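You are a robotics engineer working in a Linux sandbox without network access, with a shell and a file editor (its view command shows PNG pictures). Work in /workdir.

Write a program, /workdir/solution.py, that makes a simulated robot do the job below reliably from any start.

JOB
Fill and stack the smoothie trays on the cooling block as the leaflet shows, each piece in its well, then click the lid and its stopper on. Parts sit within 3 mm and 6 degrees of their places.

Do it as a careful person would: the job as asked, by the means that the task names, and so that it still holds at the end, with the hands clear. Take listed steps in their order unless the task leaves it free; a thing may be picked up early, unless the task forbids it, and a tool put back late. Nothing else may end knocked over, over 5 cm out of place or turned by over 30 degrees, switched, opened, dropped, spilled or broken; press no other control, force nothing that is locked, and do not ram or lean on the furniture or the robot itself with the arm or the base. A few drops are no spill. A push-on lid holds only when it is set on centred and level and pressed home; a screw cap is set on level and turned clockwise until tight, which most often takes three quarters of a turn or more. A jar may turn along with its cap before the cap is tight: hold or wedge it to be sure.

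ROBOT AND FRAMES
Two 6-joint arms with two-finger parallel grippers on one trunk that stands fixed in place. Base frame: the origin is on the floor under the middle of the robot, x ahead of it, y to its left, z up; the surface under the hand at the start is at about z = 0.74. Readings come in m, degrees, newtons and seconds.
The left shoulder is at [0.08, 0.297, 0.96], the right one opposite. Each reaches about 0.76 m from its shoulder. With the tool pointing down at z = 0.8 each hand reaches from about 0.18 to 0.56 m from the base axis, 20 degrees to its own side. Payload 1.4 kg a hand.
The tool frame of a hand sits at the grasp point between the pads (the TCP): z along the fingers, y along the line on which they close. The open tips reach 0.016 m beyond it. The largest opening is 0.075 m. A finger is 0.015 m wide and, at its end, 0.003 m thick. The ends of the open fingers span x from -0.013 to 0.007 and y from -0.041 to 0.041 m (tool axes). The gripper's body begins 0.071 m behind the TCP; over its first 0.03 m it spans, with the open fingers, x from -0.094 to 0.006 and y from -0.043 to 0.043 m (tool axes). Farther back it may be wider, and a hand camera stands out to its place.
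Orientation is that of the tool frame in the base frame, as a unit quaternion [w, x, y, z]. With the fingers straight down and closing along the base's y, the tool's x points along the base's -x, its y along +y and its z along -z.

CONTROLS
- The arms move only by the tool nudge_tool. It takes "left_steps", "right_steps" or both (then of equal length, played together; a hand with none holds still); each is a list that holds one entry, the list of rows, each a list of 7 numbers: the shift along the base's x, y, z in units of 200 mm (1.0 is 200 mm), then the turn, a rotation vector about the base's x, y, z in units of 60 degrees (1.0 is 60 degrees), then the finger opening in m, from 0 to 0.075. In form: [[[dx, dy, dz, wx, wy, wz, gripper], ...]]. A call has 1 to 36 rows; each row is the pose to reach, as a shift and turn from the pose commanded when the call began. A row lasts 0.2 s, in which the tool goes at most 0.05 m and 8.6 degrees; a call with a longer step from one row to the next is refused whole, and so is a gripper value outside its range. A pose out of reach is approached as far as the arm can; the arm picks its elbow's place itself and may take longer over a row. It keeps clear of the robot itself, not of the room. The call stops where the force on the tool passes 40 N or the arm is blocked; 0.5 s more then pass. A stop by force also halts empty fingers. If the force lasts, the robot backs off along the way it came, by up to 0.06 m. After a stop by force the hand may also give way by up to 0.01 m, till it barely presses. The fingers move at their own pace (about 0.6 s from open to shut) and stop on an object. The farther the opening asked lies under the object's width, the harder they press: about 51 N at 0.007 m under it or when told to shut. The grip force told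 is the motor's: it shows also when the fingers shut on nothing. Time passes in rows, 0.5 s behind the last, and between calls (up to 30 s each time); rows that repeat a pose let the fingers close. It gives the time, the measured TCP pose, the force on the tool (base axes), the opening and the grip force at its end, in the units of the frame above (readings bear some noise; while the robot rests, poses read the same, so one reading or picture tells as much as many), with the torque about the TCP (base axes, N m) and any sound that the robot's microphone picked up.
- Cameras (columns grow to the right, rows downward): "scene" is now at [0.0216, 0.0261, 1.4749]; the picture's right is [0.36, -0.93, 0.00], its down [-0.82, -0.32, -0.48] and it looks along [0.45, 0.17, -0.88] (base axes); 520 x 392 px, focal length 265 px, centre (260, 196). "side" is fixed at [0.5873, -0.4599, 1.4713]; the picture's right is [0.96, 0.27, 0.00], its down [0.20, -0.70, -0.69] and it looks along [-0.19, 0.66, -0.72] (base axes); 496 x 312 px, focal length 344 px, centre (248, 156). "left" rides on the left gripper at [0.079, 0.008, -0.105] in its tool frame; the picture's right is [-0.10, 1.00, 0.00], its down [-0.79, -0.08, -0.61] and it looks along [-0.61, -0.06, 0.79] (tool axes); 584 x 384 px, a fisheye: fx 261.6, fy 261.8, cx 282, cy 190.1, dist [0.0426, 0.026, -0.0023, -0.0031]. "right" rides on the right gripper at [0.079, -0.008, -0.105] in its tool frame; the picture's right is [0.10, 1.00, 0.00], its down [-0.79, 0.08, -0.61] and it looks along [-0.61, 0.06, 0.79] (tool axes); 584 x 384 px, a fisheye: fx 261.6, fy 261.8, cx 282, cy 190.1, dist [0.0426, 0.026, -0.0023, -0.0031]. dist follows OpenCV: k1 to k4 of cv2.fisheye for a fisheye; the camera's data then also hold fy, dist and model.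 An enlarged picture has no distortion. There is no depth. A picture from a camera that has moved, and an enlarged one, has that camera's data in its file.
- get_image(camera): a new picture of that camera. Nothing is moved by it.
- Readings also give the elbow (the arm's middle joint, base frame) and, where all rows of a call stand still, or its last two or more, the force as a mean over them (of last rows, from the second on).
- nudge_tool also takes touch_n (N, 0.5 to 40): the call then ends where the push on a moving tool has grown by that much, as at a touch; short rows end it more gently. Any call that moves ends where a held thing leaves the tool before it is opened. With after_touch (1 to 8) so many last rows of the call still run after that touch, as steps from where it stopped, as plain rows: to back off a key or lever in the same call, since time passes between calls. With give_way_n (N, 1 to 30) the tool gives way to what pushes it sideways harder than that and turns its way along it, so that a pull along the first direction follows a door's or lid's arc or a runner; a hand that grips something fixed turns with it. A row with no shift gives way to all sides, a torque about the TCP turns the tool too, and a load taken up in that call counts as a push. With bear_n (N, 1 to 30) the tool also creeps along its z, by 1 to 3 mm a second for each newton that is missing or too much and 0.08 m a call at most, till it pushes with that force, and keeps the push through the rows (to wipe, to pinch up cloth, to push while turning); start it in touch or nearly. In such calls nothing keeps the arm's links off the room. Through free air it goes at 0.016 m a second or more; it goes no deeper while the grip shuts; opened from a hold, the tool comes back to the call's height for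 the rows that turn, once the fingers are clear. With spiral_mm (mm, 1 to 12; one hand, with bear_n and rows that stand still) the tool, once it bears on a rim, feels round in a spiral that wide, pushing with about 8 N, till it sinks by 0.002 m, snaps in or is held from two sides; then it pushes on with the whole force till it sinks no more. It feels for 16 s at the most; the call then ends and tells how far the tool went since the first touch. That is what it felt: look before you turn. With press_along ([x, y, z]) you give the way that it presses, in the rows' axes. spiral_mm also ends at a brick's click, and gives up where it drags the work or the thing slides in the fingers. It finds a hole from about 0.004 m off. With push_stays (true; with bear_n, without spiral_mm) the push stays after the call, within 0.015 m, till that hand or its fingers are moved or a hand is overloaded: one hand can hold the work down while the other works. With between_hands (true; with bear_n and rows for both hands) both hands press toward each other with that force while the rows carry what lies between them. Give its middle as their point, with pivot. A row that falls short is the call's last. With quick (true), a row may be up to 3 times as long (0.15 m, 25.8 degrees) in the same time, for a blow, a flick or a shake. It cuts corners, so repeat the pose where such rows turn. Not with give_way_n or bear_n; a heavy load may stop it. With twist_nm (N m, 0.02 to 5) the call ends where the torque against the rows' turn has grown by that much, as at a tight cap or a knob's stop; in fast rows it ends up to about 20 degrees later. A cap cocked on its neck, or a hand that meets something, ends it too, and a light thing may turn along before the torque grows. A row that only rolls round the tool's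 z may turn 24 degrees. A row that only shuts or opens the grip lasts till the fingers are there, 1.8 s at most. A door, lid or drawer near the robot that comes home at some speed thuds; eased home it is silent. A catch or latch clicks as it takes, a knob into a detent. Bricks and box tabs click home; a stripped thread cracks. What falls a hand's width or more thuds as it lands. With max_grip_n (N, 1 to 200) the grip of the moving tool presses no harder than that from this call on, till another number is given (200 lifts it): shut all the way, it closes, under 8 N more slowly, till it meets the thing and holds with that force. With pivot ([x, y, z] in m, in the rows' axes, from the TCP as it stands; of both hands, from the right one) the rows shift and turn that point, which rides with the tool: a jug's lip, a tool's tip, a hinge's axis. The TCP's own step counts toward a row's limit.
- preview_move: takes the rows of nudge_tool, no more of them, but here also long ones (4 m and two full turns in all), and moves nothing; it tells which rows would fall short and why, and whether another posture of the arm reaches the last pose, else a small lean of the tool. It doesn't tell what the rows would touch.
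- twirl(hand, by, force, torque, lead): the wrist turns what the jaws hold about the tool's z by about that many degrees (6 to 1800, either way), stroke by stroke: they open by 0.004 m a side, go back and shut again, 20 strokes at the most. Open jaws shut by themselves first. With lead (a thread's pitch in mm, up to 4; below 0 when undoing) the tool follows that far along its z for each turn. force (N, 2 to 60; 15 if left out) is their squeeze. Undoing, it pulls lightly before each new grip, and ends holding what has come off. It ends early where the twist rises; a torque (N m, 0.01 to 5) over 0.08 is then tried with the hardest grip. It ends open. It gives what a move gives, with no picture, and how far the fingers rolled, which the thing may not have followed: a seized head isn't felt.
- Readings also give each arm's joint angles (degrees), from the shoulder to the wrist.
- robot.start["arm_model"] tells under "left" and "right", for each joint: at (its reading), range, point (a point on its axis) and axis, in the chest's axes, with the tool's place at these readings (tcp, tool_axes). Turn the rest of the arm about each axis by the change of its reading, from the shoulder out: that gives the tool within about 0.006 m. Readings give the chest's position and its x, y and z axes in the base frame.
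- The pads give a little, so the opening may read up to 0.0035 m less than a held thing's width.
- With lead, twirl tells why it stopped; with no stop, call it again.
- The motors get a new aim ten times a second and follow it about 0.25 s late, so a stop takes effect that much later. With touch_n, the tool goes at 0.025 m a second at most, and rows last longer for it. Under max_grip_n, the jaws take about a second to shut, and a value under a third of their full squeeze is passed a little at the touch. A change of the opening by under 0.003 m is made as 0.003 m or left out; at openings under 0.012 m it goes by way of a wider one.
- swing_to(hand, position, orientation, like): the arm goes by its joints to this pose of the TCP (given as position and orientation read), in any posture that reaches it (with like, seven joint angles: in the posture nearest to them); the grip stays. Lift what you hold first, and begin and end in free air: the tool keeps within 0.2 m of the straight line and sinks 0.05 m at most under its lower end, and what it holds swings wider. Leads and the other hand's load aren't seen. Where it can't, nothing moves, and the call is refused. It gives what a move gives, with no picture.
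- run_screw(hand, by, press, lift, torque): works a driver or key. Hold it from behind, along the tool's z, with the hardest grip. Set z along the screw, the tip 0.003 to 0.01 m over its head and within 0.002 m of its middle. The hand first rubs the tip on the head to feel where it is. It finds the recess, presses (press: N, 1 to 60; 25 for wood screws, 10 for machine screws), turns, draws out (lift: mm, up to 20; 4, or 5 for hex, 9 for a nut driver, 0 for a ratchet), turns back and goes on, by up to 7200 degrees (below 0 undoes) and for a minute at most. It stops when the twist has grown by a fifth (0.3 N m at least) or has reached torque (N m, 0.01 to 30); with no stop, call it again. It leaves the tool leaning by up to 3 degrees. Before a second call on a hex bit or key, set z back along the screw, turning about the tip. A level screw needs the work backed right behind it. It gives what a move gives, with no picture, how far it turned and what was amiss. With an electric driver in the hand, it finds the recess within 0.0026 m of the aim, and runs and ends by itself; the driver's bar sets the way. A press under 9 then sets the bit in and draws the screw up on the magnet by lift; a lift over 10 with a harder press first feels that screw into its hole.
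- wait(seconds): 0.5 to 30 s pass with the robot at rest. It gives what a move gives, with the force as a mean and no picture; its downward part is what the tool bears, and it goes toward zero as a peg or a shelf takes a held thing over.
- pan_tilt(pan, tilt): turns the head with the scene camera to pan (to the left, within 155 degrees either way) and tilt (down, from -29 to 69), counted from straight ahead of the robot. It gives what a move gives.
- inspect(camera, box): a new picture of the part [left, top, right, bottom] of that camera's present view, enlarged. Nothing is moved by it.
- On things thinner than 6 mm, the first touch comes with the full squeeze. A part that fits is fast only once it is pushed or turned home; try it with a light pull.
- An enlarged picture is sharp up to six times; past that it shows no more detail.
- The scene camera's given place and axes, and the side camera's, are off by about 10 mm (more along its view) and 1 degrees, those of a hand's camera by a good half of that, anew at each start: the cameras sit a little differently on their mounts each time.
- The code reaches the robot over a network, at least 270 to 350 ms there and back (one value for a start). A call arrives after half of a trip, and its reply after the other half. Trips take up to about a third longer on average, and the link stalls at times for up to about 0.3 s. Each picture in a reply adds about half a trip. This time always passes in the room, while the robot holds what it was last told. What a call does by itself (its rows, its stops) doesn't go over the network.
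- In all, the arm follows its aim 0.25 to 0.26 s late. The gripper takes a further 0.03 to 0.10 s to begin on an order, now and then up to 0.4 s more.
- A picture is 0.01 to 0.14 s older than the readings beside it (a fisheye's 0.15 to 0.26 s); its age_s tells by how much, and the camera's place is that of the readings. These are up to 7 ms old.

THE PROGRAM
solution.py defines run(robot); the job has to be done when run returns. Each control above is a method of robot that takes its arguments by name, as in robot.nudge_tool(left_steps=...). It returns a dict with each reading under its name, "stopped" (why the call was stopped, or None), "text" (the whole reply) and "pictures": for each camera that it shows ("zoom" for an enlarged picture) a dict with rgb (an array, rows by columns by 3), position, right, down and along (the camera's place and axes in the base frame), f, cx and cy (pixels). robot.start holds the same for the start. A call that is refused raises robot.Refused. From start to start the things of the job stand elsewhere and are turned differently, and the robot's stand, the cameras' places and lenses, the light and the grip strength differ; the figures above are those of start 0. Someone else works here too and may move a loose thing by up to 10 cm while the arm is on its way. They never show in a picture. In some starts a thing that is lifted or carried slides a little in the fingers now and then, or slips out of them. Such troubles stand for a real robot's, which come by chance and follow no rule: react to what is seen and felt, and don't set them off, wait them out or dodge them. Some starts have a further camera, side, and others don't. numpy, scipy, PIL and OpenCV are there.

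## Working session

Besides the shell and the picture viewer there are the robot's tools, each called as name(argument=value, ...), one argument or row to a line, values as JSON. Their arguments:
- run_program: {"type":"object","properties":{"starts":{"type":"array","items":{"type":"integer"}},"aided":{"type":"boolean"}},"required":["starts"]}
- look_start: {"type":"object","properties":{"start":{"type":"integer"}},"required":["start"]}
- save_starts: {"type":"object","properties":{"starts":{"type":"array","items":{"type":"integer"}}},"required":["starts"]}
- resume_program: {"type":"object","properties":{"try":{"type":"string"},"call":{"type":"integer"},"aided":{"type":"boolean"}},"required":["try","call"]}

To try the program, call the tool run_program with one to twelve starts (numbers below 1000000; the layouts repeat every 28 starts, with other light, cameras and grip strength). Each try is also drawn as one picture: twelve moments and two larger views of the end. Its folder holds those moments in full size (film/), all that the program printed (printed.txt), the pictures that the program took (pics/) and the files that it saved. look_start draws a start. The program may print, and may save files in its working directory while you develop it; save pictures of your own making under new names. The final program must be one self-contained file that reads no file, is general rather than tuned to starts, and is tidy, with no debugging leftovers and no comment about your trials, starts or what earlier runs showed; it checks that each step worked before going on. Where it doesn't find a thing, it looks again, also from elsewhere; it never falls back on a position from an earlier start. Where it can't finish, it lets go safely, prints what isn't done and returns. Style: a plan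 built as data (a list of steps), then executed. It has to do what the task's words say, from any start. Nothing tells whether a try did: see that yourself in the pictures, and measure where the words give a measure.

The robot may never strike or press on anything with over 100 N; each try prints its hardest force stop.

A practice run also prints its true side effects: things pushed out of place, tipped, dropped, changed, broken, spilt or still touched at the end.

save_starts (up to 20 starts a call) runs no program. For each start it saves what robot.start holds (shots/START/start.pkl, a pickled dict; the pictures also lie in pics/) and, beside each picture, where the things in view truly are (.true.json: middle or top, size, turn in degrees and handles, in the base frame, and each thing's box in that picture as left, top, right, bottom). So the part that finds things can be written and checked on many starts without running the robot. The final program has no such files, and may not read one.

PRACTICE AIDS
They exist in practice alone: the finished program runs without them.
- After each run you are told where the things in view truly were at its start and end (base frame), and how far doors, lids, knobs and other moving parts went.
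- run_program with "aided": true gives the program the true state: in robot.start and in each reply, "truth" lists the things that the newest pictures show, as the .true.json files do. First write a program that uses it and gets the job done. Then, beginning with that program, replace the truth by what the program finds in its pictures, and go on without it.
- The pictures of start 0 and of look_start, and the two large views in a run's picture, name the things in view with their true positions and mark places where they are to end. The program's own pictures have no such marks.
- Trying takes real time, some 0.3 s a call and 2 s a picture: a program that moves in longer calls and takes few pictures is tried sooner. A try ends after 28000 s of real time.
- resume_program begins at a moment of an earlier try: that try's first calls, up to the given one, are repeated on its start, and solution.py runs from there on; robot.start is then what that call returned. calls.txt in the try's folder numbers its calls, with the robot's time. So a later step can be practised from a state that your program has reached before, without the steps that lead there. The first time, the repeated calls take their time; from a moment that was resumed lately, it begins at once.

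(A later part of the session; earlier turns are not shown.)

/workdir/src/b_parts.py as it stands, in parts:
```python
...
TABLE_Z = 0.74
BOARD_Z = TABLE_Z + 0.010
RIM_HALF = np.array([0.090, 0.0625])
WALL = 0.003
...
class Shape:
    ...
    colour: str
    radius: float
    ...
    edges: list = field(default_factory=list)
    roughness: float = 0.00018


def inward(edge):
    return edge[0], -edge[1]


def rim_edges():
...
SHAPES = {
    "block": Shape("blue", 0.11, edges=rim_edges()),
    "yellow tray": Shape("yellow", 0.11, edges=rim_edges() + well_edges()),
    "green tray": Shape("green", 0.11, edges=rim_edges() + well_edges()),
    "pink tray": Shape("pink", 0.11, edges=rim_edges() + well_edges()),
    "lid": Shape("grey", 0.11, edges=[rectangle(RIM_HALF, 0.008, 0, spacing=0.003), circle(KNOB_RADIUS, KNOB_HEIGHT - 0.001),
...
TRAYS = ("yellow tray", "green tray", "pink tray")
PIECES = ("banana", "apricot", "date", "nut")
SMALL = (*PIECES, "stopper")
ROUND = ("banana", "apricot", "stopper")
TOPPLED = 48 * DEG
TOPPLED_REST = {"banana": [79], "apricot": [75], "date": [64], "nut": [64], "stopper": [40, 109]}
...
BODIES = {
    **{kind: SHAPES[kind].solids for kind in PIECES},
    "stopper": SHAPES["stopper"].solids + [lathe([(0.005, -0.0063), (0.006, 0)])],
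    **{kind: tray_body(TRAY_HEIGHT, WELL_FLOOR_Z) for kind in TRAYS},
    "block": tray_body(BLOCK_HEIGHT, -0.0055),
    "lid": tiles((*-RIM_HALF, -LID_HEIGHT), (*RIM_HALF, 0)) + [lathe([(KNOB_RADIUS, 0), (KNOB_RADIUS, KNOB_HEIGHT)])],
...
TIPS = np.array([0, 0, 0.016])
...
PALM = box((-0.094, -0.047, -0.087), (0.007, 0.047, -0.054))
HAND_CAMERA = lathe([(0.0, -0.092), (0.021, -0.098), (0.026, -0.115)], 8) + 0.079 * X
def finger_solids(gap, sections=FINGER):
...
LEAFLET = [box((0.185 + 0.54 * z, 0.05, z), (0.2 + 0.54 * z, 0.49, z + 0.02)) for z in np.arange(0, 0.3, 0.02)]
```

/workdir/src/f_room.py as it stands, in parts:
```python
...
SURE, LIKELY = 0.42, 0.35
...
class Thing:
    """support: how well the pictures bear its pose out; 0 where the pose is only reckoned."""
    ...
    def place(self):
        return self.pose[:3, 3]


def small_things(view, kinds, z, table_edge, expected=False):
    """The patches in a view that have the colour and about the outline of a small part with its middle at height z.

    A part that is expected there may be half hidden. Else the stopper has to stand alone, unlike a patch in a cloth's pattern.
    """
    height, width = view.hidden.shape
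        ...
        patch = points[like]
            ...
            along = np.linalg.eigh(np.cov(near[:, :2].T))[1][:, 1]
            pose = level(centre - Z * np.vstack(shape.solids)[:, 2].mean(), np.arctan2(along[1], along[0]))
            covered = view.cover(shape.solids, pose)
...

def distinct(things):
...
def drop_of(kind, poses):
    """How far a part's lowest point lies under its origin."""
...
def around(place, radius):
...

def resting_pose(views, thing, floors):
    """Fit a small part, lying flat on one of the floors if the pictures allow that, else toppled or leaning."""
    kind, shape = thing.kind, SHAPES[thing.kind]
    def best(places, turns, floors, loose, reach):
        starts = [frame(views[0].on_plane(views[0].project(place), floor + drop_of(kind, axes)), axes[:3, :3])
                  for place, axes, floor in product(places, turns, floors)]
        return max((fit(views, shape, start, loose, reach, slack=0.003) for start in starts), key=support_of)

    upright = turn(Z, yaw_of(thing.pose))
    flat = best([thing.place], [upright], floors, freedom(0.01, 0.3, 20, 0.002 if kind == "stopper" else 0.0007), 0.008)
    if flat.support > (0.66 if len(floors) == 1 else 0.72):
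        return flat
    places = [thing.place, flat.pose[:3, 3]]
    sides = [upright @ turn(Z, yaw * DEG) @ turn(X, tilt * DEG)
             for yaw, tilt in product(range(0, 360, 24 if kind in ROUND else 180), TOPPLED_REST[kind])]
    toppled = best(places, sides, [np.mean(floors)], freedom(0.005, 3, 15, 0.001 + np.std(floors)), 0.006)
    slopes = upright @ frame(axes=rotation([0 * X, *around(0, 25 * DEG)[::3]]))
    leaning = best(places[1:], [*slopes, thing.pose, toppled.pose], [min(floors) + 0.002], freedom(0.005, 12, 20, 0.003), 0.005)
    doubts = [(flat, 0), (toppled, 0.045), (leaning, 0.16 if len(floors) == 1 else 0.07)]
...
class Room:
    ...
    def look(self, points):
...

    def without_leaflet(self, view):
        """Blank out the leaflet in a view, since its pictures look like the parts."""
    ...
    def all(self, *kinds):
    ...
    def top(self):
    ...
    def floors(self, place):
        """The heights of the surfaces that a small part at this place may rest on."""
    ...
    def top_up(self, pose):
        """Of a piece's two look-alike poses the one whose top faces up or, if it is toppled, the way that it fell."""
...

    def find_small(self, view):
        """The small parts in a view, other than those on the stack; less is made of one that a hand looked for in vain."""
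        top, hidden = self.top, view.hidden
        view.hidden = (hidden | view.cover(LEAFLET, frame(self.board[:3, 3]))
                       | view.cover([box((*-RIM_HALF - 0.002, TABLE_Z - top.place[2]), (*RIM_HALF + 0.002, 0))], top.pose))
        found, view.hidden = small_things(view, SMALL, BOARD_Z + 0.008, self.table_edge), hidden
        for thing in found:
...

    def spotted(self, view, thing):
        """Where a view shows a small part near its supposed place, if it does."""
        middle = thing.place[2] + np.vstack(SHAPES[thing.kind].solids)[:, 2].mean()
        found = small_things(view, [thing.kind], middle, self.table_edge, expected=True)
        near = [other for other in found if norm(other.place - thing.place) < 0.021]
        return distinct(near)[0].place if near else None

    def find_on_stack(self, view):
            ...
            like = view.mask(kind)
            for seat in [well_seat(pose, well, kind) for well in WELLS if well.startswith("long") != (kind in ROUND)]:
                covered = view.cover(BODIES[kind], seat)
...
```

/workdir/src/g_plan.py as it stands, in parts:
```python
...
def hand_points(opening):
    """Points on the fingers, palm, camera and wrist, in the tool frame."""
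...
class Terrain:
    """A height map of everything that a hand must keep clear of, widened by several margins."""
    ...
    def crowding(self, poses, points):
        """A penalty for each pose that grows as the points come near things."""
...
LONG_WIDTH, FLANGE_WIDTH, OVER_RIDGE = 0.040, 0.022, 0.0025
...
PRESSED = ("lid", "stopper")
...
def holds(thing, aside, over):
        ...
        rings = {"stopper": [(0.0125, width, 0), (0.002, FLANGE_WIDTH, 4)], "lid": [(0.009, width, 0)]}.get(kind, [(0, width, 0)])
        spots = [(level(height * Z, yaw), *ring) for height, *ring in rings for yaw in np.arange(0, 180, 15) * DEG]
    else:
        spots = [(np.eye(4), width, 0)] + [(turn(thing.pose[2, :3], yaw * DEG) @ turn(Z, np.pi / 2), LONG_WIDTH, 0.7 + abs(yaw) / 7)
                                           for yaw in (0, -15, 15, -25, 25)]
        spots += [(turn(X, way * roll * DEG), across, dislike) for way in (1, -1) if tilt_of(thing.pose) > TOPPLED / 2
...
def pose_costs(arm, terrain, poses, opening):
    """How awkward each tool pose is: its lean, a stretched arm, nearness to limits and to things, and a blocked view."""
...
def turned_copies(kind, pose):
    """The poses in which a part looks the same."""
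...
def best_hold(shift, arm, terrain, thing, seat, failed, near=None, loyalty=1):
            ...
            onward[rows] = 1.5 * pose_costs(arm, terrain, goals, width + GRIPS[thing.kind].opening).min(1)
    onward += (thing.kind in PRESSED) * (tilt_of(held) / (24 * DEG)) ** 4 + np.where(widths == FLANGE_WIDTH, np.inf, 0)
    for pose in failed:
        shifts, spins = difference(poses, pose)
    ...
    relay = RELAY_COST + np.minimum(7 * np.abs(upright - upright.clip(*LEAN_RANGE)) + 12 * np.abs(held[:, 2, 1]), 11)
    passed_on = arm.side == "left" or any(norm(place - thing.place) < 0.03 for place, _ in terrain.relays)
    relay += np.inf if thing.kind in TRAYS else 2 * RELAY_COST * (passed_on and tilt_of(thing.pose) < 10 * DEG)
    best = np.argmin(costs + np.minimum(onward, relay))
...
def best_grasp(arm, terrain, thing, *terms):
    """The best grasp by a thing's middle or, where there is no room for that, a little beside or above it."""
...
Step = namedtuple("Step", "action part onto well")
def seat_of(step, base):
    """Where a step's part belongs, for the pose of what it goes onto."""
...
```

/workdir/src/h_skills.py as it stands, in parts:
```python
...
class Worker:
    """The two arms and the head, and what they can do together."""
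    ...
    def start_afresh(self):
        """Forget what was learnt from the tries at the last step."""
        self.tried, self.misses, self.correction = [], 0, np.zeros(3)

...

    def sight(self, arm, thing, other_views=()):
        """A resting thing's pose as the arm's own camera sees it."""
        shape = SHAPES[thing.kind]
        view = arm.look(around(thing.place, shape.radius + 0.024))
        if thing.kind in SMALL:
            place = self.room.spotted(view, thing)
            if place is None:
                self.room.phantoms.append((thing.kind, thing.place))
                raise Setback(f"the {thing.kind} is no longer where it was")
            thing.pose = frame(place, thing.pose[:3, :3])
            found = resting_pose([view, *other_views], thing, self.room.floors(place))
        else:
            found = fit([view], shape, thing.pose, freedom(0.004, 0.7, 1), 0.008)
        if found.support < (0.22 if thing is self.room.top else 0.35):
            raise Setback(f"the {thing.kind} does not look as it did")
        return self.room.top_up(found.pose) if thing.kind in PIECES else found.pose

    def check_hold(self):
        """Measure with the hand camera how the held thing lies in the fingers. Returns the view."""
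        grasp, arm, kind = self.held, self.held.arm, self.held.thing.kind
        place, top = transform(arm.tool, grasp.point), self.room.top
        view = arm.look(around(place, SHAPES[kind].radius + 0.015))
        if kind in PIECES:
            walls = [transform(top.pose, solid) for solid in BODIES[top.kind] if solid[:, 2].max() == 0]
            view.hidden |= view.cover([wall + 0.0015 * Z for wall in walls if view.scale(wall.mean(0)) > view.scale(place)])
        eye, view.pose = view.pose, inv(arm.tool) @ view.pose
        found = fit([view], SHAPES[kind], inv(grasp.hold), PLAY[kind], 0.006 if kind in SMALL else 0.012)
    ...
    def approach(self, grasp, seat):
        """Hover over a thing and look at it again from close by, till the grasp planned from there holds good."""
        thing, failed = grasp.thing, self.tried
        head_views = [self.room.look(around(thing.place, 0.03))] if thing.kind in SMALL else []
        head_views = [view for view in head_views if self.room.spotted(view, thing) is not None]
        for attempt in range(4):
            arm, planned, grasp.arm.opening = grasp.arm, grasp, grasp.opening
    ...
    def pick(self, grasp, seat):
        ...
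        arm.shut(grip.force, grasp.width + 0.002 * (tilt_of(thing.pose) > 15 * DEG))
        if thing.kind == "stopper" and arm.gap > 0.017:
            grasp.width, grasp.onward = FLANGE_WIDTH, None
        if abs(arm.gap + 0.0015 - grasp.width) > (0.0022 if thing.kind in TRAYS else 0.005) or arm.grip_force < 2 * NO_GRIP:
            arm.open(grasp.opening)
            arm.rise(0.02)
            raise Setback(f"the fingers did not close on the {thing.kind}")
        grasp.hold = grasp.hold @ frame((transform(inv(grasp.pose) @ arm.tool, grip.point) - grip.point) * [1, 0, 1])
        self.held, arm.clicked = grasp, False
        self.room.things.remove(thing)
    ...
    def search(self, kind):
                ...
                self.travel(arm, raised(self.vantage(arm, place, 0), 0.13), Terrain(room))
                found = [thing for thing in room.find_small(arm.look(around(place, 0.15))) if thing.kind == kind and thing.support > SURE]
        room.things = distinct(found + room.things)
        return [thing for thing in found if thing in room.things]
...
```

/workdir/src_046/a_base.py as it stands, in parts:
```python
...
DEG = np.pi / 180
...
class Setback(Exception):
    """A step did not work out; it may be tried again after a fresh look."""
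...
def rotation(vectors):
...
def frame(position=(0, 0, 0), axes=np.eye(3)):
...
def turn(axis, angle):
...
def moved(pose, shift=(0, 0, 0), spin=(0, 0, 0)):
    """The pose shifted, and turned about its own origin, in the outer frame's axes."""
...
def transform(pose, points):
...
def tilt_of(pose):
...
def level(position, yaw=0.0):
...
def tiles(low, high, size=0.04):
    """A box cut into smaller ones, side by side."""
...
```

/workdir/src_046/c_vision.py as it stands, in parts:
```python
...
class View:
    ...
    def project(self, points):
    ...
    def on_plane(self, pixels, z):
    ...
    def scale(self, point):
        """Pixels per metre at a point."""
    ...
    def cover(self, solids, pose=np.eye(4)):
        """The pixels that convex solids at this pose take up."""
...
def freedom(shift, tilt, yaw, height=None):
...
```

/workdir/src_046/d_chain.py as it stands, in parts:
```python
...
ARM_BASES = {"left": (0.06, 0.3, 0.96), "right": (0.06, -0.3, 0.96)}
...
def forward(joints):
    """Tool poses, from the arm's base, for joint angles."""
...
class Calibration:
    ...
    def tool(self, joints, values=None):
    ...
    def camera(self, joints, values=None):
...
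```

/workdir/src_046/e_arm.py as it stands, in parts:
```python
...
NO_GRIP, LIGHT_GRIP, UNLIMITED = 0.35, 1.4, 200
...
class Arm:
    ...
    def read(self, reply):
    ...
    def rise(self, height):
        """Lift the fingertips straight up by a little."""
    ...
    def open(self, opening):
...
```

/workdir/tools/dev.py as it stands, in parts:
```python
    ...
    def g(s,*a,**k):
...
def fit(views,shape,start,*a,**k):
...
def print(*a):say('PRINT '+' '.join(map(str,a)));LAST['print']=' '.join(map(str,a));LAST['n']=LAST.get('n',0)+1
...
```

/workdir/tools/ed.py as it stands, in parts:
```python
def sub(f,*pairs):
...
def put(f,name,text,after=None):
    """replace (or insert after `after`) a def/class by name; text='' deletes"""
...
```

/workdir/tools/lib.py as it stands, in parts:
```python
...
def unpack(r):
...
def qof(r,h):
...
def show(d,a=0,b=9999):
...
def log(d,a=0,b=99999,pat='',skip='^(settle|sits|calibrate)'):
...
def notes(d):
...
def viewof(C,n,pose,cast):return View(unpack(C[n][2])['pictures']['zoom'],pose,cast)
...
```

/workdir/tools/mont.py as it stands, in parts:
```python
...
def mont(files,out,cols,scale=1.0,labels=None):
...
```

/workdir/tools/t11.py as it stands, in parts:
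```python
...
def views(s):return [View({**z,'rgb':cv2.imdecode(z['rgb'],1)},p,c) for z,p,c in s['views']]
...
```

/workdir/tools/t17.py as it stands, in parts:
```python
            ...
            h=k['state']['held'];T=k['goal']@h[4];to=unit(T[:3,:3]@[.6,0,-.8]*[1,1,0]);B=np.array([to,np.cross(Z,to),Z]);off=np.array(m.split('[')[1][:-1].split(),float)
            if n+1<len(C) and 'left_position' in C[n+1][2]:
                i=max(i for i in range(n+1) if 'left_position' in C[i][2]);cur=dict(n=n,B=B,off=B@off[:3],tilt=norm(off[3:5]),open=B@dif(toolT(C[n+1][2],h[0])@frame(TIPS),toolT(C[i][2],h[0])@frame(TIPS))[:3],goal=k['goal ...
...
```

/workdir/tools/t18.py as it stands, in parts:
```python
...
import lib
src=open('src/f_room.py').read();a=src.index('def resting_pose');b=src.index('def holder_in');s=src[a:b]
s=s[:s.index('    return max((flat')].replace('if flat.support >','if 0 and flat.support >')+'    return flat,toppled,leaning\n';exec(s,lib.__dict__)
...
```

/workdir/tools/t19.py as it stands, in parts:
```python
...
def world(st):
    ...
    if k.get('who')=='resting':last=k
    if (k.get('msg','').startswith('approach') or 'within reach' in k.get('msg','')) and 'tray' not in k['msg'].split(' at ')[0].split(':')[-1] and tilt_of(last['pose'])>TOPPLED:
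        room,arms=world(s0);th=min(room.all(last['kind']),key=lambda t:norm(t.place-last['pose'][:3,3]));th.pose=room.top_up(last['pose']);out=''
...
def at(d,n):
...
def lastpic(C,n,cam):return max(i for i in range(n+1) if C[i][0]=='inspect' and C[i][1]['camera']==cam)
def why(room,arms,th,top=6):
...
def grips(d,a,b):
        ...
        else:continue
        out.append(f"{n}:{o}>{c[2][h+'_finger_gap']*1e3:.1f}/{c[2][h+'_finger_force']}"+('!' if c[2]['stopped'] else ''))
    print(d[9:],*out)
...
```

View /workdir/v/a.png

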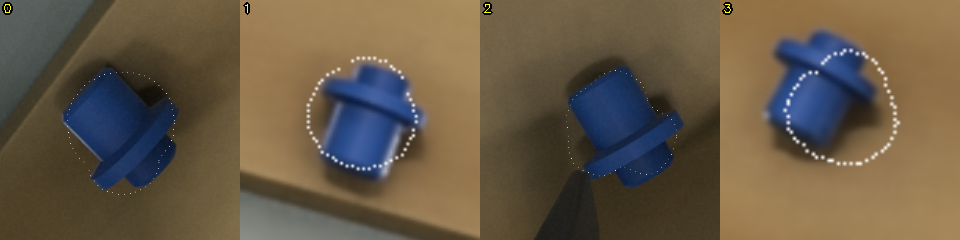

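```bash
cd /workdir; tools/r <<'E'
from ed import *
sub('b_parts.py','''    roughness: float = 0.00018
''','''    roughness: float = 0.00018

    @property
    def middle(self):
        corners = np.vstack(self.solids)
        return (corners.min(0) + corners.max(0)) / 2
''','''SMALL = (*PIECES, "stopper")
''','''SMALL = (*PIECES, "stopper")
LONG = ("date", "nut")
''')
sub('f_room.py','centre - Z * np.vstack(shape.solids)[:, 2].mean()','centre - shape.middle',
'''def resting_pose(views, thing, floors):
    """Fit a small part, lying flat on one of the floors if the pictures allow that, else toppled or leaning."""''',
'''def resting_pose(views, thing, floors, may_lie_flat):
    """Fit a small part, lying flat on one of the floors if the pictures allow that, else toppled or leaning."""''',
'''        starts = [frame(views[0].on_plane(views[0].project(place), floor + drop_of(kind, axes)), axes[:3, :3])
                  for place, axes, floor in product(places, turns, floors)]
''','''        starts = [frame(views[0].on_plane(views[0].project(place), floor + drop_of(kind, axes) + axes[2, :3] @ shape.middle), axes[:3, :3])
                  @ frame(-shape.middle) for place, axes, floor in product(places, turns, floors)]
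''','flat = best([thing.place], ','flat = best([thing.middle], ',
'''    if flat.support > (0.66 if len(floors) == 1 else 0.72):
        return flat
    places = [thing.place, flat.pose[:3, 3]]
''','''    if may_lie_flat and flat.support > (0.66 if len(floors) == 1 else 0.72):
        return flat
    places = [thing.middle, transform(flat.pose, shape.middle)]
''','''    leaning = best(''','''    if not may_lie_flat:
        return toppled
    leaning = best(''',
'''        return self.pose[:3, 3]


def small''','''        return self.pose[:3, 3]

    @property
    def middle(self):
        return transform(self.pose, SHAPES[self.kind].middle)


def small''')
s=open('/workdir/src/f_room.py').read();l='''    slopes = upright @ frame(axes=rotation([0 * X, *around(0, 25 * DEG)[::3]]))\n''';m='''    if not may_lie_flat:\n        return toppled\n''';sub('f_room.py',l+m,m+l)
put('f_room.py','spotted','''
    def spotted(self, view, thing):
        """How far from its supposed place a view shows a small part, if it shows it near there."""
        found = small_things(view, [thing.kind], thing.middle[2], self.table_edge, expected=True)
        near = [other for other in found if norm(other.middle - thing.middle) < 0.021]
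        return distinct(near)[0].middle - thing.middle if near else None
''')
put('f_room.py','','''
    def without_walls(self, view, place):
        """Blank out those walls of the stack that stand between a view's camera and a place."""
        pose = self.top.pose
        eye, spot = transform(inv(pose), [view.pose[:3, 3], place])
        for axis, side in product((0, 1), (1, -1)):
            if (side * eye[axis] > RIM_HALF[axis]) != (side * spot[axis] > RIM_HALF[axis]):
                low = np.r_[-RIM_HALF, TABLE_Z - pose[2, 3]]
                low[axis] = RIM_HALF[axis] - WALL
                view.hidden |= view.cover([tile * [side, side, 1] for tile in tiles(low, (*RIM_HALF, 0.0015))], pose)
        return view
''',after='without_leaflet')
put('h_skills.py','sight','''
    def sight(self, arm, thing, other_views=()):
        """A resting thing's pose as the arm's own camera sees it."""
        room, shape = self.room, SHAPES[thing.kind]
        view = arm.look(around(thing.place, shape.radius + 0.024))
        if thing.kind in SMALL:
            shift = room.spotted(room.without_walls(view, thing.place), thing)
            thing.pose = thing.pose if shift is None else moved(thing.pose, shift)
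            may_lie_flat = thing.kind not in LONG or all(norm(thing.place - place) > 0.018 for place in self.felt_thin)
            found = resting_pose([view, *other_views], thing, room.floors(thing.place), may_lie_flat)
            if shift is None and found.support < 0.55:
                room.phantoms.append((thing.kind, thing.place))
                raise Setback(f"the {thing.kind} is no longer where it was")
        else:
            found = fit([view], shape, thing.pose, freedom(0.004, 0.7, 1), 0.008)
        if found.support < (0.22 if thing is room.top else 0.35):
            raise Setback(f"the {thing.kind} does not look as it did")
        return room.top_up(found.pose) if thing.kind in PIECES else found.pose
''')
sub('h_skills.py','''        place, top = transform(arm.tool, grasp.point), self.room.top
''','''        place = transform(arm.tool, grasp.point)
''','''            walls = [transform(top.pose, solid) for solid in BODIES[top.kind] if solid[:, 2].max() == 0]
            view.hidden |= view.cover([wall + 0.0015 * Z for wall in walls if view.scale(wall.mean(0)) > view.scale(place)])
''','''            self.room.without_walls(view, place)
''','''        thing, failed = grasp.thing, self.tried
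        head_views = [self.room.look(around(thing.place, 0.03))] if thing.kind in SMALL else []
        head_views = [view for view in head_views if self.room.spotted(view, thing) is not None]
''','''        room, thing, failed = self.room, grasp.thing, self.tried
        head_views = [room.without_walls(room.look(around(thing.place, 0.03)), thing.place)] if thing.kind in SMALL else []
        head_views = [view for view in head_views if room.spotted(view, thing) is not None]
''','''        if thing.kind == "stopper" and arm.gap > 0.017:
            grasp.width, grasp.onward = FLANGE_WIDTH, None
        if abs(arm.gap + 0.0015 - grasp.width) > (0.0022 if thing.kind in TRAYS else 0.005) or arm.grip_force < 2 * NO_GRIP:
            arm.open(grasp.opening)
            arm.rise(0.02)
            raise Setback(f"the fingers did not close on the {thing.kind}")
''','''        if fault := self.grip_fault(grasp):
            arm.open(grasp.opening)
            arm.rise(0.02)
            raise Setback(fault)
''','self.held, arm.clicked = grasp, False','self.held, self.felt_thin, arm.clicked = grasp, [], False',
'self.tried, self.misses, self.correction = [], 0, np.zeros(3)','self.tried, self.felt_thin, self.misses, self.correction = [], [], 0, np.zeros(3)')
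put('h_skills.py','','''
    def grip_fault(self, grasp):
        """What the shut fingers' gap and force show to be amiss. A long piece on its side looks flat, but is thinner."""
        arm, thing = grasp.arm, grasp.thing
        if thing.kind == "stopper" and arm.gap > 0.016:
            grasp.width, grasp.onward = FLANGE_WIDTH, None
        if abs(arm.gap + 0.0015 - grasp.width) > (0.0022 if thing.kind in TRAYS else 0.005) or arm.grip_force < 2 * NO_GRIP:
            return f"the fingers did not close on the {thing.kind}"
        if thing.kind in LONG and tilt_of(thing.pose) < 10 * DEG and arm.gap < 0.0178:
            self.felt_thin.append(thing.place)
            return f"the {thing.kind} lies on its side"
        return None
''',after='approach')
sub('g_plan.py','''    onward += (thing.kind in PRESSED) * (tilt_of(held) / (24 * DEG)) ** 4 + np.where(widths == FLANGE_WIDTH, np.inf, 0)
''','''    relayed = any(norm(place - thing.place) < 0.03 for place, _ in terrain.relays)
    onward += (thing.kind in PRESSED) * (tilt_of(held) / (24 * DEG)) ** 4
    onward += np.select([widths == FLANGE_WIDTH, widths == LONG_WIDTH], [np.inf, 8 if relayed else np.inf])
''','''    passed_on = arm.side == "left" or any(norm(place - thing.place) < 0.03 for place, _ in terrain.relays)
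''','''    passed_on = arm.side == "left" or relayed
''')
sub('f_room.py','well.startswith("long") != (kind in ROUND)','well.startswith("long") == (kind in LONG)')
E
tools/r tools/lint.py
cat > tools/t34.py <<'E'
from t19 import *
# replay Worker.sight on recorded views
def replay(d,pick):
    C,N=notes(d);out=[]
    for n,k in N:
        m=k.get('msg','')
        if 'state' in k:st=k['state']
        if m.startswith('choose'):side=m.split()[1];kind=m.split()[2];p=np.array(m.split('[')[1].split(']')[0].split(),float)/1e3;yaw=float(m.split('yaw ')[1].split()[0])
        gone='no longer where' in m and kind in SMALL
        if not(k.get('who')=='resting' or gone) or not pick(n,kind,gone):continue
        room,arms=world(st);side=C[n][1]['camera'];a=arms[side=='right']
        if gone:
            r=[c[2] for c in C[:n] if 'left_position' in c[2]][-1];q=qof(r,side)*DEG;v=viewof(C,n,a.calibration.camera(q),st['arms'][side=='right'][3]);th=Thing(kind,level(p,yaw*DEG));H=[viewof(C,lastpic(C,n,'scene'),room.eye,st['cast'])]
        else:v,*H=[viewof(C,i,po,ca) for po,ca,i in k['views']];th=Thing(k['kind'],k['start'].copy())
        r=[c[2] for c in C[:n] if 'left_position' in c[2]][-1];q=qof(r,side)*DEG;v.hidden=ndimage.binary_dilation(v.cover(finger_solids(r[side+'_finger_gap'])+[PALM],a.calibration.tool(q)),iterations=5)
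        H=[h for h in H if room.spotted(room.without_walls(h,th.place),th) is not None]
        w=object.__new__(Worker);w.room=room;w.felt_thin=[];a.look=lambda pts:v
        try:P=w.sight(a,th,H)
        except Setback as e:P=None
        T=[t for t in C[n][2].get('truth') or [] if th.kind in t['name'] and norm(t['centre']-th.place)<.022]
        out.append((n,th.kind,P,None if gone else k['pose'],T[0] if T else None))
    return out
E
tools/r <<'E'
from t34 import *
f=lambda P:'-' if P is None else f'{np.arccos(P[2,2])/DEG:.0f}'
for s in (403,404,406,407,408,409):print(s,*[f'{n}:{f(o)}>{f(P)}' for n,k,P,o,t in replay(f'049_start{s}',lambda n,k,g:k=='stopper')])
for s in (403,404,405,407,411,412,413):print(s,*[f"{n}:{k} {f(P)} {t and P is not None and ((P[:3,3]-t['centre'])*1e3).round()} {t and t['tilt']}" for n,k,P,o,t in replay(f'049_start{s}',lambda n,k,g:g)])
E
```

```text
undefined top self
unused {'SIDE'}
403 1274:0>0 1303:43>43 1306:43>43 1333:0>111 1343:110>109 1346:35>109 1349:109>109 1352:35>109 1363:109>108 1366:35>109 1369:109>109 1372:37>109 1382:109>109 1385:0>109 1388:0>109 1399:108>108 1402:0>109 1405:108>108 1408:44>109 1419:109>109 1422:40>109 1425:0>109 1476:109>109 1479:107>108 1513:108>112 1516:108>108 1543:110>110 1546:111>111 1571:0>0 1595:0>0 1623:43>43 1626:43>43 1644:43>43 1683:40>109 1686:109>109 1691:107>107 1721:108>108 1725:107>107
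404 1096:0>0 1122:0>0 1150:110>107 1153:107>107 1179:108>108 1182:109>109 1207:38>38 1210:40>40 1241:107>107 1251:107>107 1263:107>107 1275:107>107 1286:107>107 1298:107>107 1309:107>107 1321:107>107 1332:->107 1343:107>107 1354:->43
406 1155:0>0 1181:0>0
407 994:0>0 1017:0>0 1045:108>108 1047:109>109 1072:107>108 1075:37>107
408 1077:0>0 1124:0>0 1152:108>108 1156:108>108 2041:108>-
409 1002:0>0 1026:0>0 1054:0>0
403 183:banana - None None
404 835:date 7 None None 1332:stopper 107 None None 1354:stopper 43 None None
405 799:banana 0 [-8. -2.  1.] 0
407 204:banana - None None
411 577:apricot 108 None None 593:apricot 107 None None
412 457:nut 32 [  7. -10.  -4.] 36 624:apricot - None None
413 398:nut - None None
```

```bash
cd /workdir; tools/r <<'E'
from t34 import *
W=[];tot=0;D=[]
for d in sorted(glob.glob('runs/049*')):
    for n,k,P,o,t in replay(d[5:],lambda n,k,g:k in PIECES and not g):
        if t is None:continue
        tt=min(t['tilt'],180-t['tilt']);tot+=1
        if P is None or abs(tilt_of(P)/DEG-tt)>15:W.append((d[14:],n,k,int(tt),P is not None and int(tilt_of(P)/DEG),int(tilt_of(o)/DEG)))
        else:D.append(norm(P[:3,3]-o[:3,3])*1e3)
print(tot,W[:14],np.percentile(D,[50,90,99]))
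ims=[];lab=[]
for s,a,b in((407,1100,1190),(408,1175,1263)):
    C,N=notes(f'049_start{s}')
    for n in range(a,b):
        if C[n][0]=='inspect' and C[n][1]['camera']!='scene':ims.append(cv2.resize(unpack(C[n][2])['pictures']['zoom']['rgb'][...,::-1],(170,170),interpolation=cv2.INTER_AREA));lab.append(str(n))
mont(ims[:16],'v/a.png',8,1,lab)
E
```

```text
237 [('405', 700, 'date', 64, 0, 0), ('405', 914, 'apricot', 0, 78, 79), ('407', 849, 'apricot', 22, 0, 0)] [0.   0.   0.15]
```

View /workdir/v/a.png

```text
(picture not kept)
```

```bash
cd /workdir; tools/r <<'E'
from ed import *
sub('f_room.py','def find_small(self, view):','def find_small(self, view, expected=False):','small_things(view, SMALL, BOARD_Z + 0.008, self.table_edge), hidden','small_things(view, SMALL, BOARD_Z + 0.008, self.table_edge, expected), hidden',
'view.cover(LEAFLET, frame','view.cover(LEAFLET[int(expected):], frame')
sub('h_skills.py','''                found = [thing for thing in room.find_small(arm.look(around(place, 0.15))) if thing.kind == kind and thing.support > SURE]
''','''                seen = room.find_small(arm.look(around(place, 0.15)), expected=True)
                found = [thing for thing in seen if thing.kind == kind and thing.support > SURE and norm(thing.place - place) < 0.16]
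''')
E
tools/r <<'E'
from t19 import *
for s,a,b in((407,1100,1190),(408,1175,1263)):
    d=f'049_start{s}';C,N,room,arms=at(d,a+20);st=[k['state'] for m,k in N if 'state' in k and m<=a][-1];G=None
    for n in range(a,b):
        if C[n][0]=='inspect' and C[n][1]['camera']!='scene':
            side=C[n][1]['camera'];A=arms[side=='right'];r=[c[2] for c in C[:n] if 'left_position' in c[2]][-1];q=qof(r,side)*DEG;v=viewof(C,n,A.calibration.camera(q),st['arms'][side=='right'][3]);v.hidden=v.cover(finger_solids(r[side+'_finger_gap'])+[PALM],A.calibration.tool(q))
            F=distinct([t for t in room.find_small(v,True) if t.support>SURE]);print(n,[(t.kind,(t.place*1e3).round(),round(float(t.support),2)) for t in F]) if F else 0
            G=G or next((t for t in F if t.kind=='stopper'),None)
    if G:print('local',transform(inv(room.top.pose),G.place)*1e3,G.place-room.board[:3,3],[(round(g.cost,1),round(tilt_of(g.pose)/DEG)) for g in [best_grasp(A,Terrain(room,G),G,None,[]) for A in arms]])
d='049_start404';C,N,room,arms=at(d,1240);G=room.all('stopper')[0];G.pose=[k['pose'] for n,k in N if n==1241 and k.get('who')=='resting'][0]
print('local',transform(inv(room.top.pose),G.place)*1e3,G.pose[:3,2],[(round(g.cost,1),round(tilt_of(g.pose)/DEG)) for g in [best_grasp(A,Terrain(room,G),G,None,[]) for A in arms]]);why(room,arms,G,3)
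E
```

```text
1126 [('stopper', array([624., 121., 746.]), 0.83)]
local [-178.5   -17.52 -118.83] [ 0.18  0.31 -0.  ] [(np.float64(inf), 0), (np.float64(inf), 0)]
1230 [('stopper', array([312.,  -8., 751.]), 0.65)]
1262 [('stopper', array([308.,  -8., 751.]), 0.87)]
local [  49.04   80.22 -113.81] [-0.08  0.18  0.  ] [(np.float64(22.1), 22), (np.float64(7.8), 30)]
local [ -52.08  -82.59 -113.13] [ 0.93 -0.21 -0.3 ] [(np.float64(inf), 51), (np.float64(inf), 51)]
left 106
[[ 34.  34.  30.  14.   0.  17. -34.  35. 117.  37.  10. -15.]
 [ 34.  34.  35.  14.   0.  34. -40.  48. 102.  54.  19. -23.]
 [ 34.  34.  38.  14.   0.  10. -26.  32. 122.  31.  -2.  -9.]]
right 149
[[34. 34. 32. 14.  0. 31. 54. 53. 88. 11. 21. 80.]
 [34. 34. 43. 14.  0. 17. 55. 63. 61. 43. 17. 75.]
 [34. 34. 49. 14.  0. 34. 52. 57. 83. 15. 29. 78.]]
```

```bash
cd /workdir; tools/r <<'E'
from ed import *
sub('g_plan.py','''for yaw in np.arange(0, 180, 15) * DEG]
    else:''','''for yaw in np.arange(0, 180, 15) * DEG]
        spots += [(frame(SHAPES[kind].middle, thing.pose[:3, :3].T) @ turn(Z, yaw), FLANGE_WIDTH, 9)
                  for yaw in np.arange(0, 180, 15) * DEG if kind == "stopper" and tilt_of(thing.pose) > TOPPLED / 2]
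    else:''')
E
tools/r <<'E'
from t19 import *
d='049_start404';C,N,room,arms=at(d,1240);G=room.all('stopper')[0];G.pose=[k['pose'] for n,k in N if n==1241 and k.get('who')=='resting'][0]
print([(round(g.cost,1),round(tilt_of(g.pose)/DEG)) for g in [best_grasp(A,Terrain(room,G),G,None,[]) for A in arms]]);why(room,arms,G,2)
log(d,1440,1456);show(d,1449,1454)
for s,n in ((403,568),(405,988),(407,406),(409,718),(410,141)):log(f'049_start{s}',n-22,n,pat='^(approach|check|carried|PRINT)');print()
E
```

```text
[(np.float64(26.4), 30), (np.float64(32.6), 45)]
left 336
[[  9.   0.  29.  22.   9.  22. -52.  32. 128.  29.  18.  55.]
 [  9.   0.  32.  22.   9.  15. -49.  27. 132.  24.  12.  60.]]
right 344
[[ 14.   0.  71.  22.  14.  45.  60.  47. 100. -10.  23. -19.]
 [ 16.   1.  21.  22.  14.  52.  67.  45. 111. -31.  -3.   7.]]
1446 survey b/y/g/p/l sto1 lid1 hol1
1448 choose left stopper at [287.8 192.7 751.3] yaw -179 tilt 0.0 cost 34.2 w 0.014 lean 22 on 1.8
1450 PRINT stopper on the lid: the left arm did not get there: out of reach
1453 PRINT stopper on the lid: the left arm did not get there: out of reach
1449 inspect scene
1450 l 36 d 298.7 -359.8 -179.0 | p 319.1 280.3 914.1 | q -11.1 20.9 99.4 73.8 5.8 18.8 | F -0 -0 -0 | g 30.1 0.1  
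   # PRINT stopper on the lid: the left arm did not get there: out of reach
1451 l 4 d 0.0 0.0 25.0 | p 313.9 282.0 917.0 | q -11.2 20.9 99.3 75.2 6.0 18.9 | F -1 0 -2 | g 30.1 0.1  
1452 swing_to 
1453 l 24 d -338.8 254.1 63.9 | p 313.9 281.8 917.0 | q -11.1 20.9 99.3 75.2 5.9 18.8 | F 0 0 -0 | g 30.1 0.1  
   # PRINT stopper on the lid: the left arm did not get there: out of reach
1454 l 4 d 0.0 0.0 25.0 | p 313.9 281.8 917.1 | q -11.1 20.8 99.3 75.2 5.9 18.8 | F 0 0 -2 | g 30.1 0.1  
556 approach left nut at [433.9 -85.8 758.3] yaw 166 tilt 0.0 cost 3.0 w 0.02 lean 23 on 1.5
564 check_hold nut sup 0.73 d [1.0 -0.1 0.1 0.2 0.8 -0.9]
566 carried to [454.0 233.4 812.3] yaw 99 tilt 0.2 lean 23
568 check_hold nut sup 0.84 d [0.1 0.0 -0.0 1.2 0.1 -0.9]
568 PRINT nut in the green tray (long 2): the nut can't be put down as it is held

967 check_hold apricot sup 0.70 d [-0.0 -0.0 -0.1 -0.1 1.8 0.5]
980 approach left apricot at [549.9 32.3 758.8] yaw -175 tilt 0.1 cost 3.7 w 0.031 lean 30 on 2.0
988 check_hold apricot sup 0.74 d [0.2 -0.1 -0.1 -1.3 5.7 -1.5]
988 PRINT apricot in the pink tray (round 2): the apricot can't be put down as it is held

395 approach right nut at [574.6 -316.4 758.0] yaw 166 tilt 0.0 cost 2.9 w 0.02 lean 22 on 2.0
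402 check_hold nut sup 0.76 d [-2.0 0.1 -0.3 0.1 -0.2 -0.1]
404 carried to [397.0 67.1 811.7] yaw -178 tilt 0.2 lean 22
406 check_hold nut sup 0.84 d [0.0 0.0 -0.0 0.5 0.1 -0.4]
406 PRINT nut in the green tray (long 2): the nut can't be put down as it is held

706 approach left date at [370.0 -131.7 758.5] yaw 171 tilt 0.1 cost 3.1 w 0.0199 lean 23 on 1.5
718 check_hold date sup 0.78 d [-0.6 -0.1 -0.1 0.9 -0.5 -0.3]
718 PRINT date in the pink tray (long 1): the date can't be put down as it is held

121 check_hold date sup 0.77 d [-0.0 -0.1 0.1 -0.1 -0.1 -0.0]
134 approach left date at [440.5 -71.2 758.2] yaw 179 tilt 0.0 cost 2.5 w 0.0199 lean 23 on 1.3
141 check_hold date sup 0.73 d [-1.6 -0.1 -0.3 1.1 -0.1 -0.7]
141 PRINT date in the yellow tray (long 2): the date can't be put down as it is held
```

```bash
cd /workdir; tools/r <<'E'
from t19 import *
d='049_start404';C,N=notes(d)
for n in (1450,1451,1453):print(n,[l[:420] for l in C[n][2]['text'].split('\n') if 'reach' in l])
q=qof(C[1450][2],'left')*DEG;P=frame(ARM_BASES['left'])@forward(q);print(transform(P,np.vstack([PALM,HAND_CAMERA])).min(0))
for s,n in ((403,568),(405,988),(407,406),(409,718),(410,141)):
    C,N,room,arms=at(f'049_start{s}',n);k=[k for m,k in N if 'state' in k and m<=n][-1];h=[k['state'] for m,k in N if 'state' in k and m>n][0]['held'];side,kind,tp,gp,hold,width,on=h;A=arms[side=='right']
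    step=Step(*[k['step'] for m,k in N if 'step' in k and m<=n][-1]);room.things=[t for t in room.things if not(t.kind==kind and norm(t.place-tp[:3,3])<.015)];T=Terrain(room)
    G=turned_copies(kind,seat_of(step,room.top.pose))@hold;c=pose_costs(A,T,G,width+.012);g=G[[c.argmin()]];H=hand_points(width+.012);sight=np.linspace(.5*TIPS,A.calibration.mount[:3,3],12)[4:]
    e=[T.crowding(g,p[None])[0] for p in H];print(s,c.min().round(1),'hand',T.crowding(g,H),H[np.argmax(e)]*1e3,'sight',T.crowding(g,sight),inv(hold)[:3,3]*1e3)
E
```

```text
1450 ['left hand out of reach, approached as far as the arm can: row 22 (row 22: the arm would meet the other arm; short by 0.011 m and 3.0 degrees)']
1451 ['left hand out of reach, approached as far as the arm can: row 2 (row 2: the arm would meet the other arm; short by 0.01 m and 0.0 degrees)']
1453 ['left hand out of reach, approached as far as the arm can: row 1 (row 1: the arm would meet the other arm; short by 0.003 m and 1.0 degrees)']
[0.25 0.18 0.94]
403 8.7 hand [7.97] [  6.   -18.75  16.  ] sight [0.] [ 1.94 -0.08 11.21]
405 9.9 hand [8.3] [ 6.   24.25 16.  ] sight [0.] [ 0.87 -0.12 11.59]
407 10.3 hand [9.33] [  6.   -18.75  16.  ] sight [0.] [-0.42  0.16 11.61]
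409 9.8 hand [9.02] [  6.  -18.7  16. ] sight [0.] [ 0.19 -0.09 11.37]
410 15.3 hand [14.66] [  6.  -18.7  16. ] sight [0.] [-0.38 -0.08 11.23]
```

```bash
cd /workdir; wc -l src/*; cat src/y_steps.py
```

```text
   110 src/a_base.py
   144 src/b_parts.py
   311 src/c_vision.py
   106 src/d_chain.py
   243 src/e_arm.py
   375 src/f_room.py
   239 src/g_plan.py
   481 src/h_skills.py
    52 src/y_steps.py
  2061 total

# ---------------------------------------------------------------- the plan

# What the leaflet shows in each tray's wells, from the bottom tray up.
FILLINGS = {
    "yellow tray": {"long 1": "date", "long 2": "date", "middle": "banana", "round 1": "banana", "round 2": "banana"},
    "green tray": {"long 1": "nut", "long 2": "nut", "middle": "apricot", "round 1": "banana", "round 2": "banana"},
    "pink tray": {"long 1": "date", "long 2": "date", "middle": "banana", "round 1": "apricot", "round 2": "apricot"},
}


TRIES = 18


def make_plan():
    plan, below = [], "block"
    for tray, filling in FILLINGS.items():
        plan += [Step("stack", tray, below, None)] + [Step("fill", piece, tray, well) for well, piece in filling.items()]
        below = tray
    return plan + [Step("close", "lid", below, None), Step("plug", "stopper", "lid", None)]


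def describe(step):
    return f"{step.part} in the {step.onto} ({step.well})" if step.well else f"{step.part} on the {step.onto}"


def carry_out(worker, plan):
    """Work through the plan, looking before every try at what is done. Returns the steps that are left."""
    todo, tries = plan, Counter()
    while todo and tries[todo[0]] <= TRIES:
        try:
            worker.recover()
            if not worker.ready:
                worker.get_ready()
            worker.survey()
            if not worker.held:
                todo = [step for step in plan if not worker.is_done(step, step not in todo)]
            if todo and not tries[todo[0]]:
                worker.start_afresh()
            if todo and tries[todo[0]] < TRIES:
                worker.attempt(plan, todo)
        except (Setback, worker.robot.Refused) as setback:
            print(f"{describe(todo[0])}: {setback}")
        tries.update(todo[:1])
    return todo


def run(robot):
    worker = Worker(robot)
    left = carry_out(worker, make_plan())
    worker.leave()
    print("Not done: " + "; ".join(map(describe, left)) if left else "All steps are done.")
```

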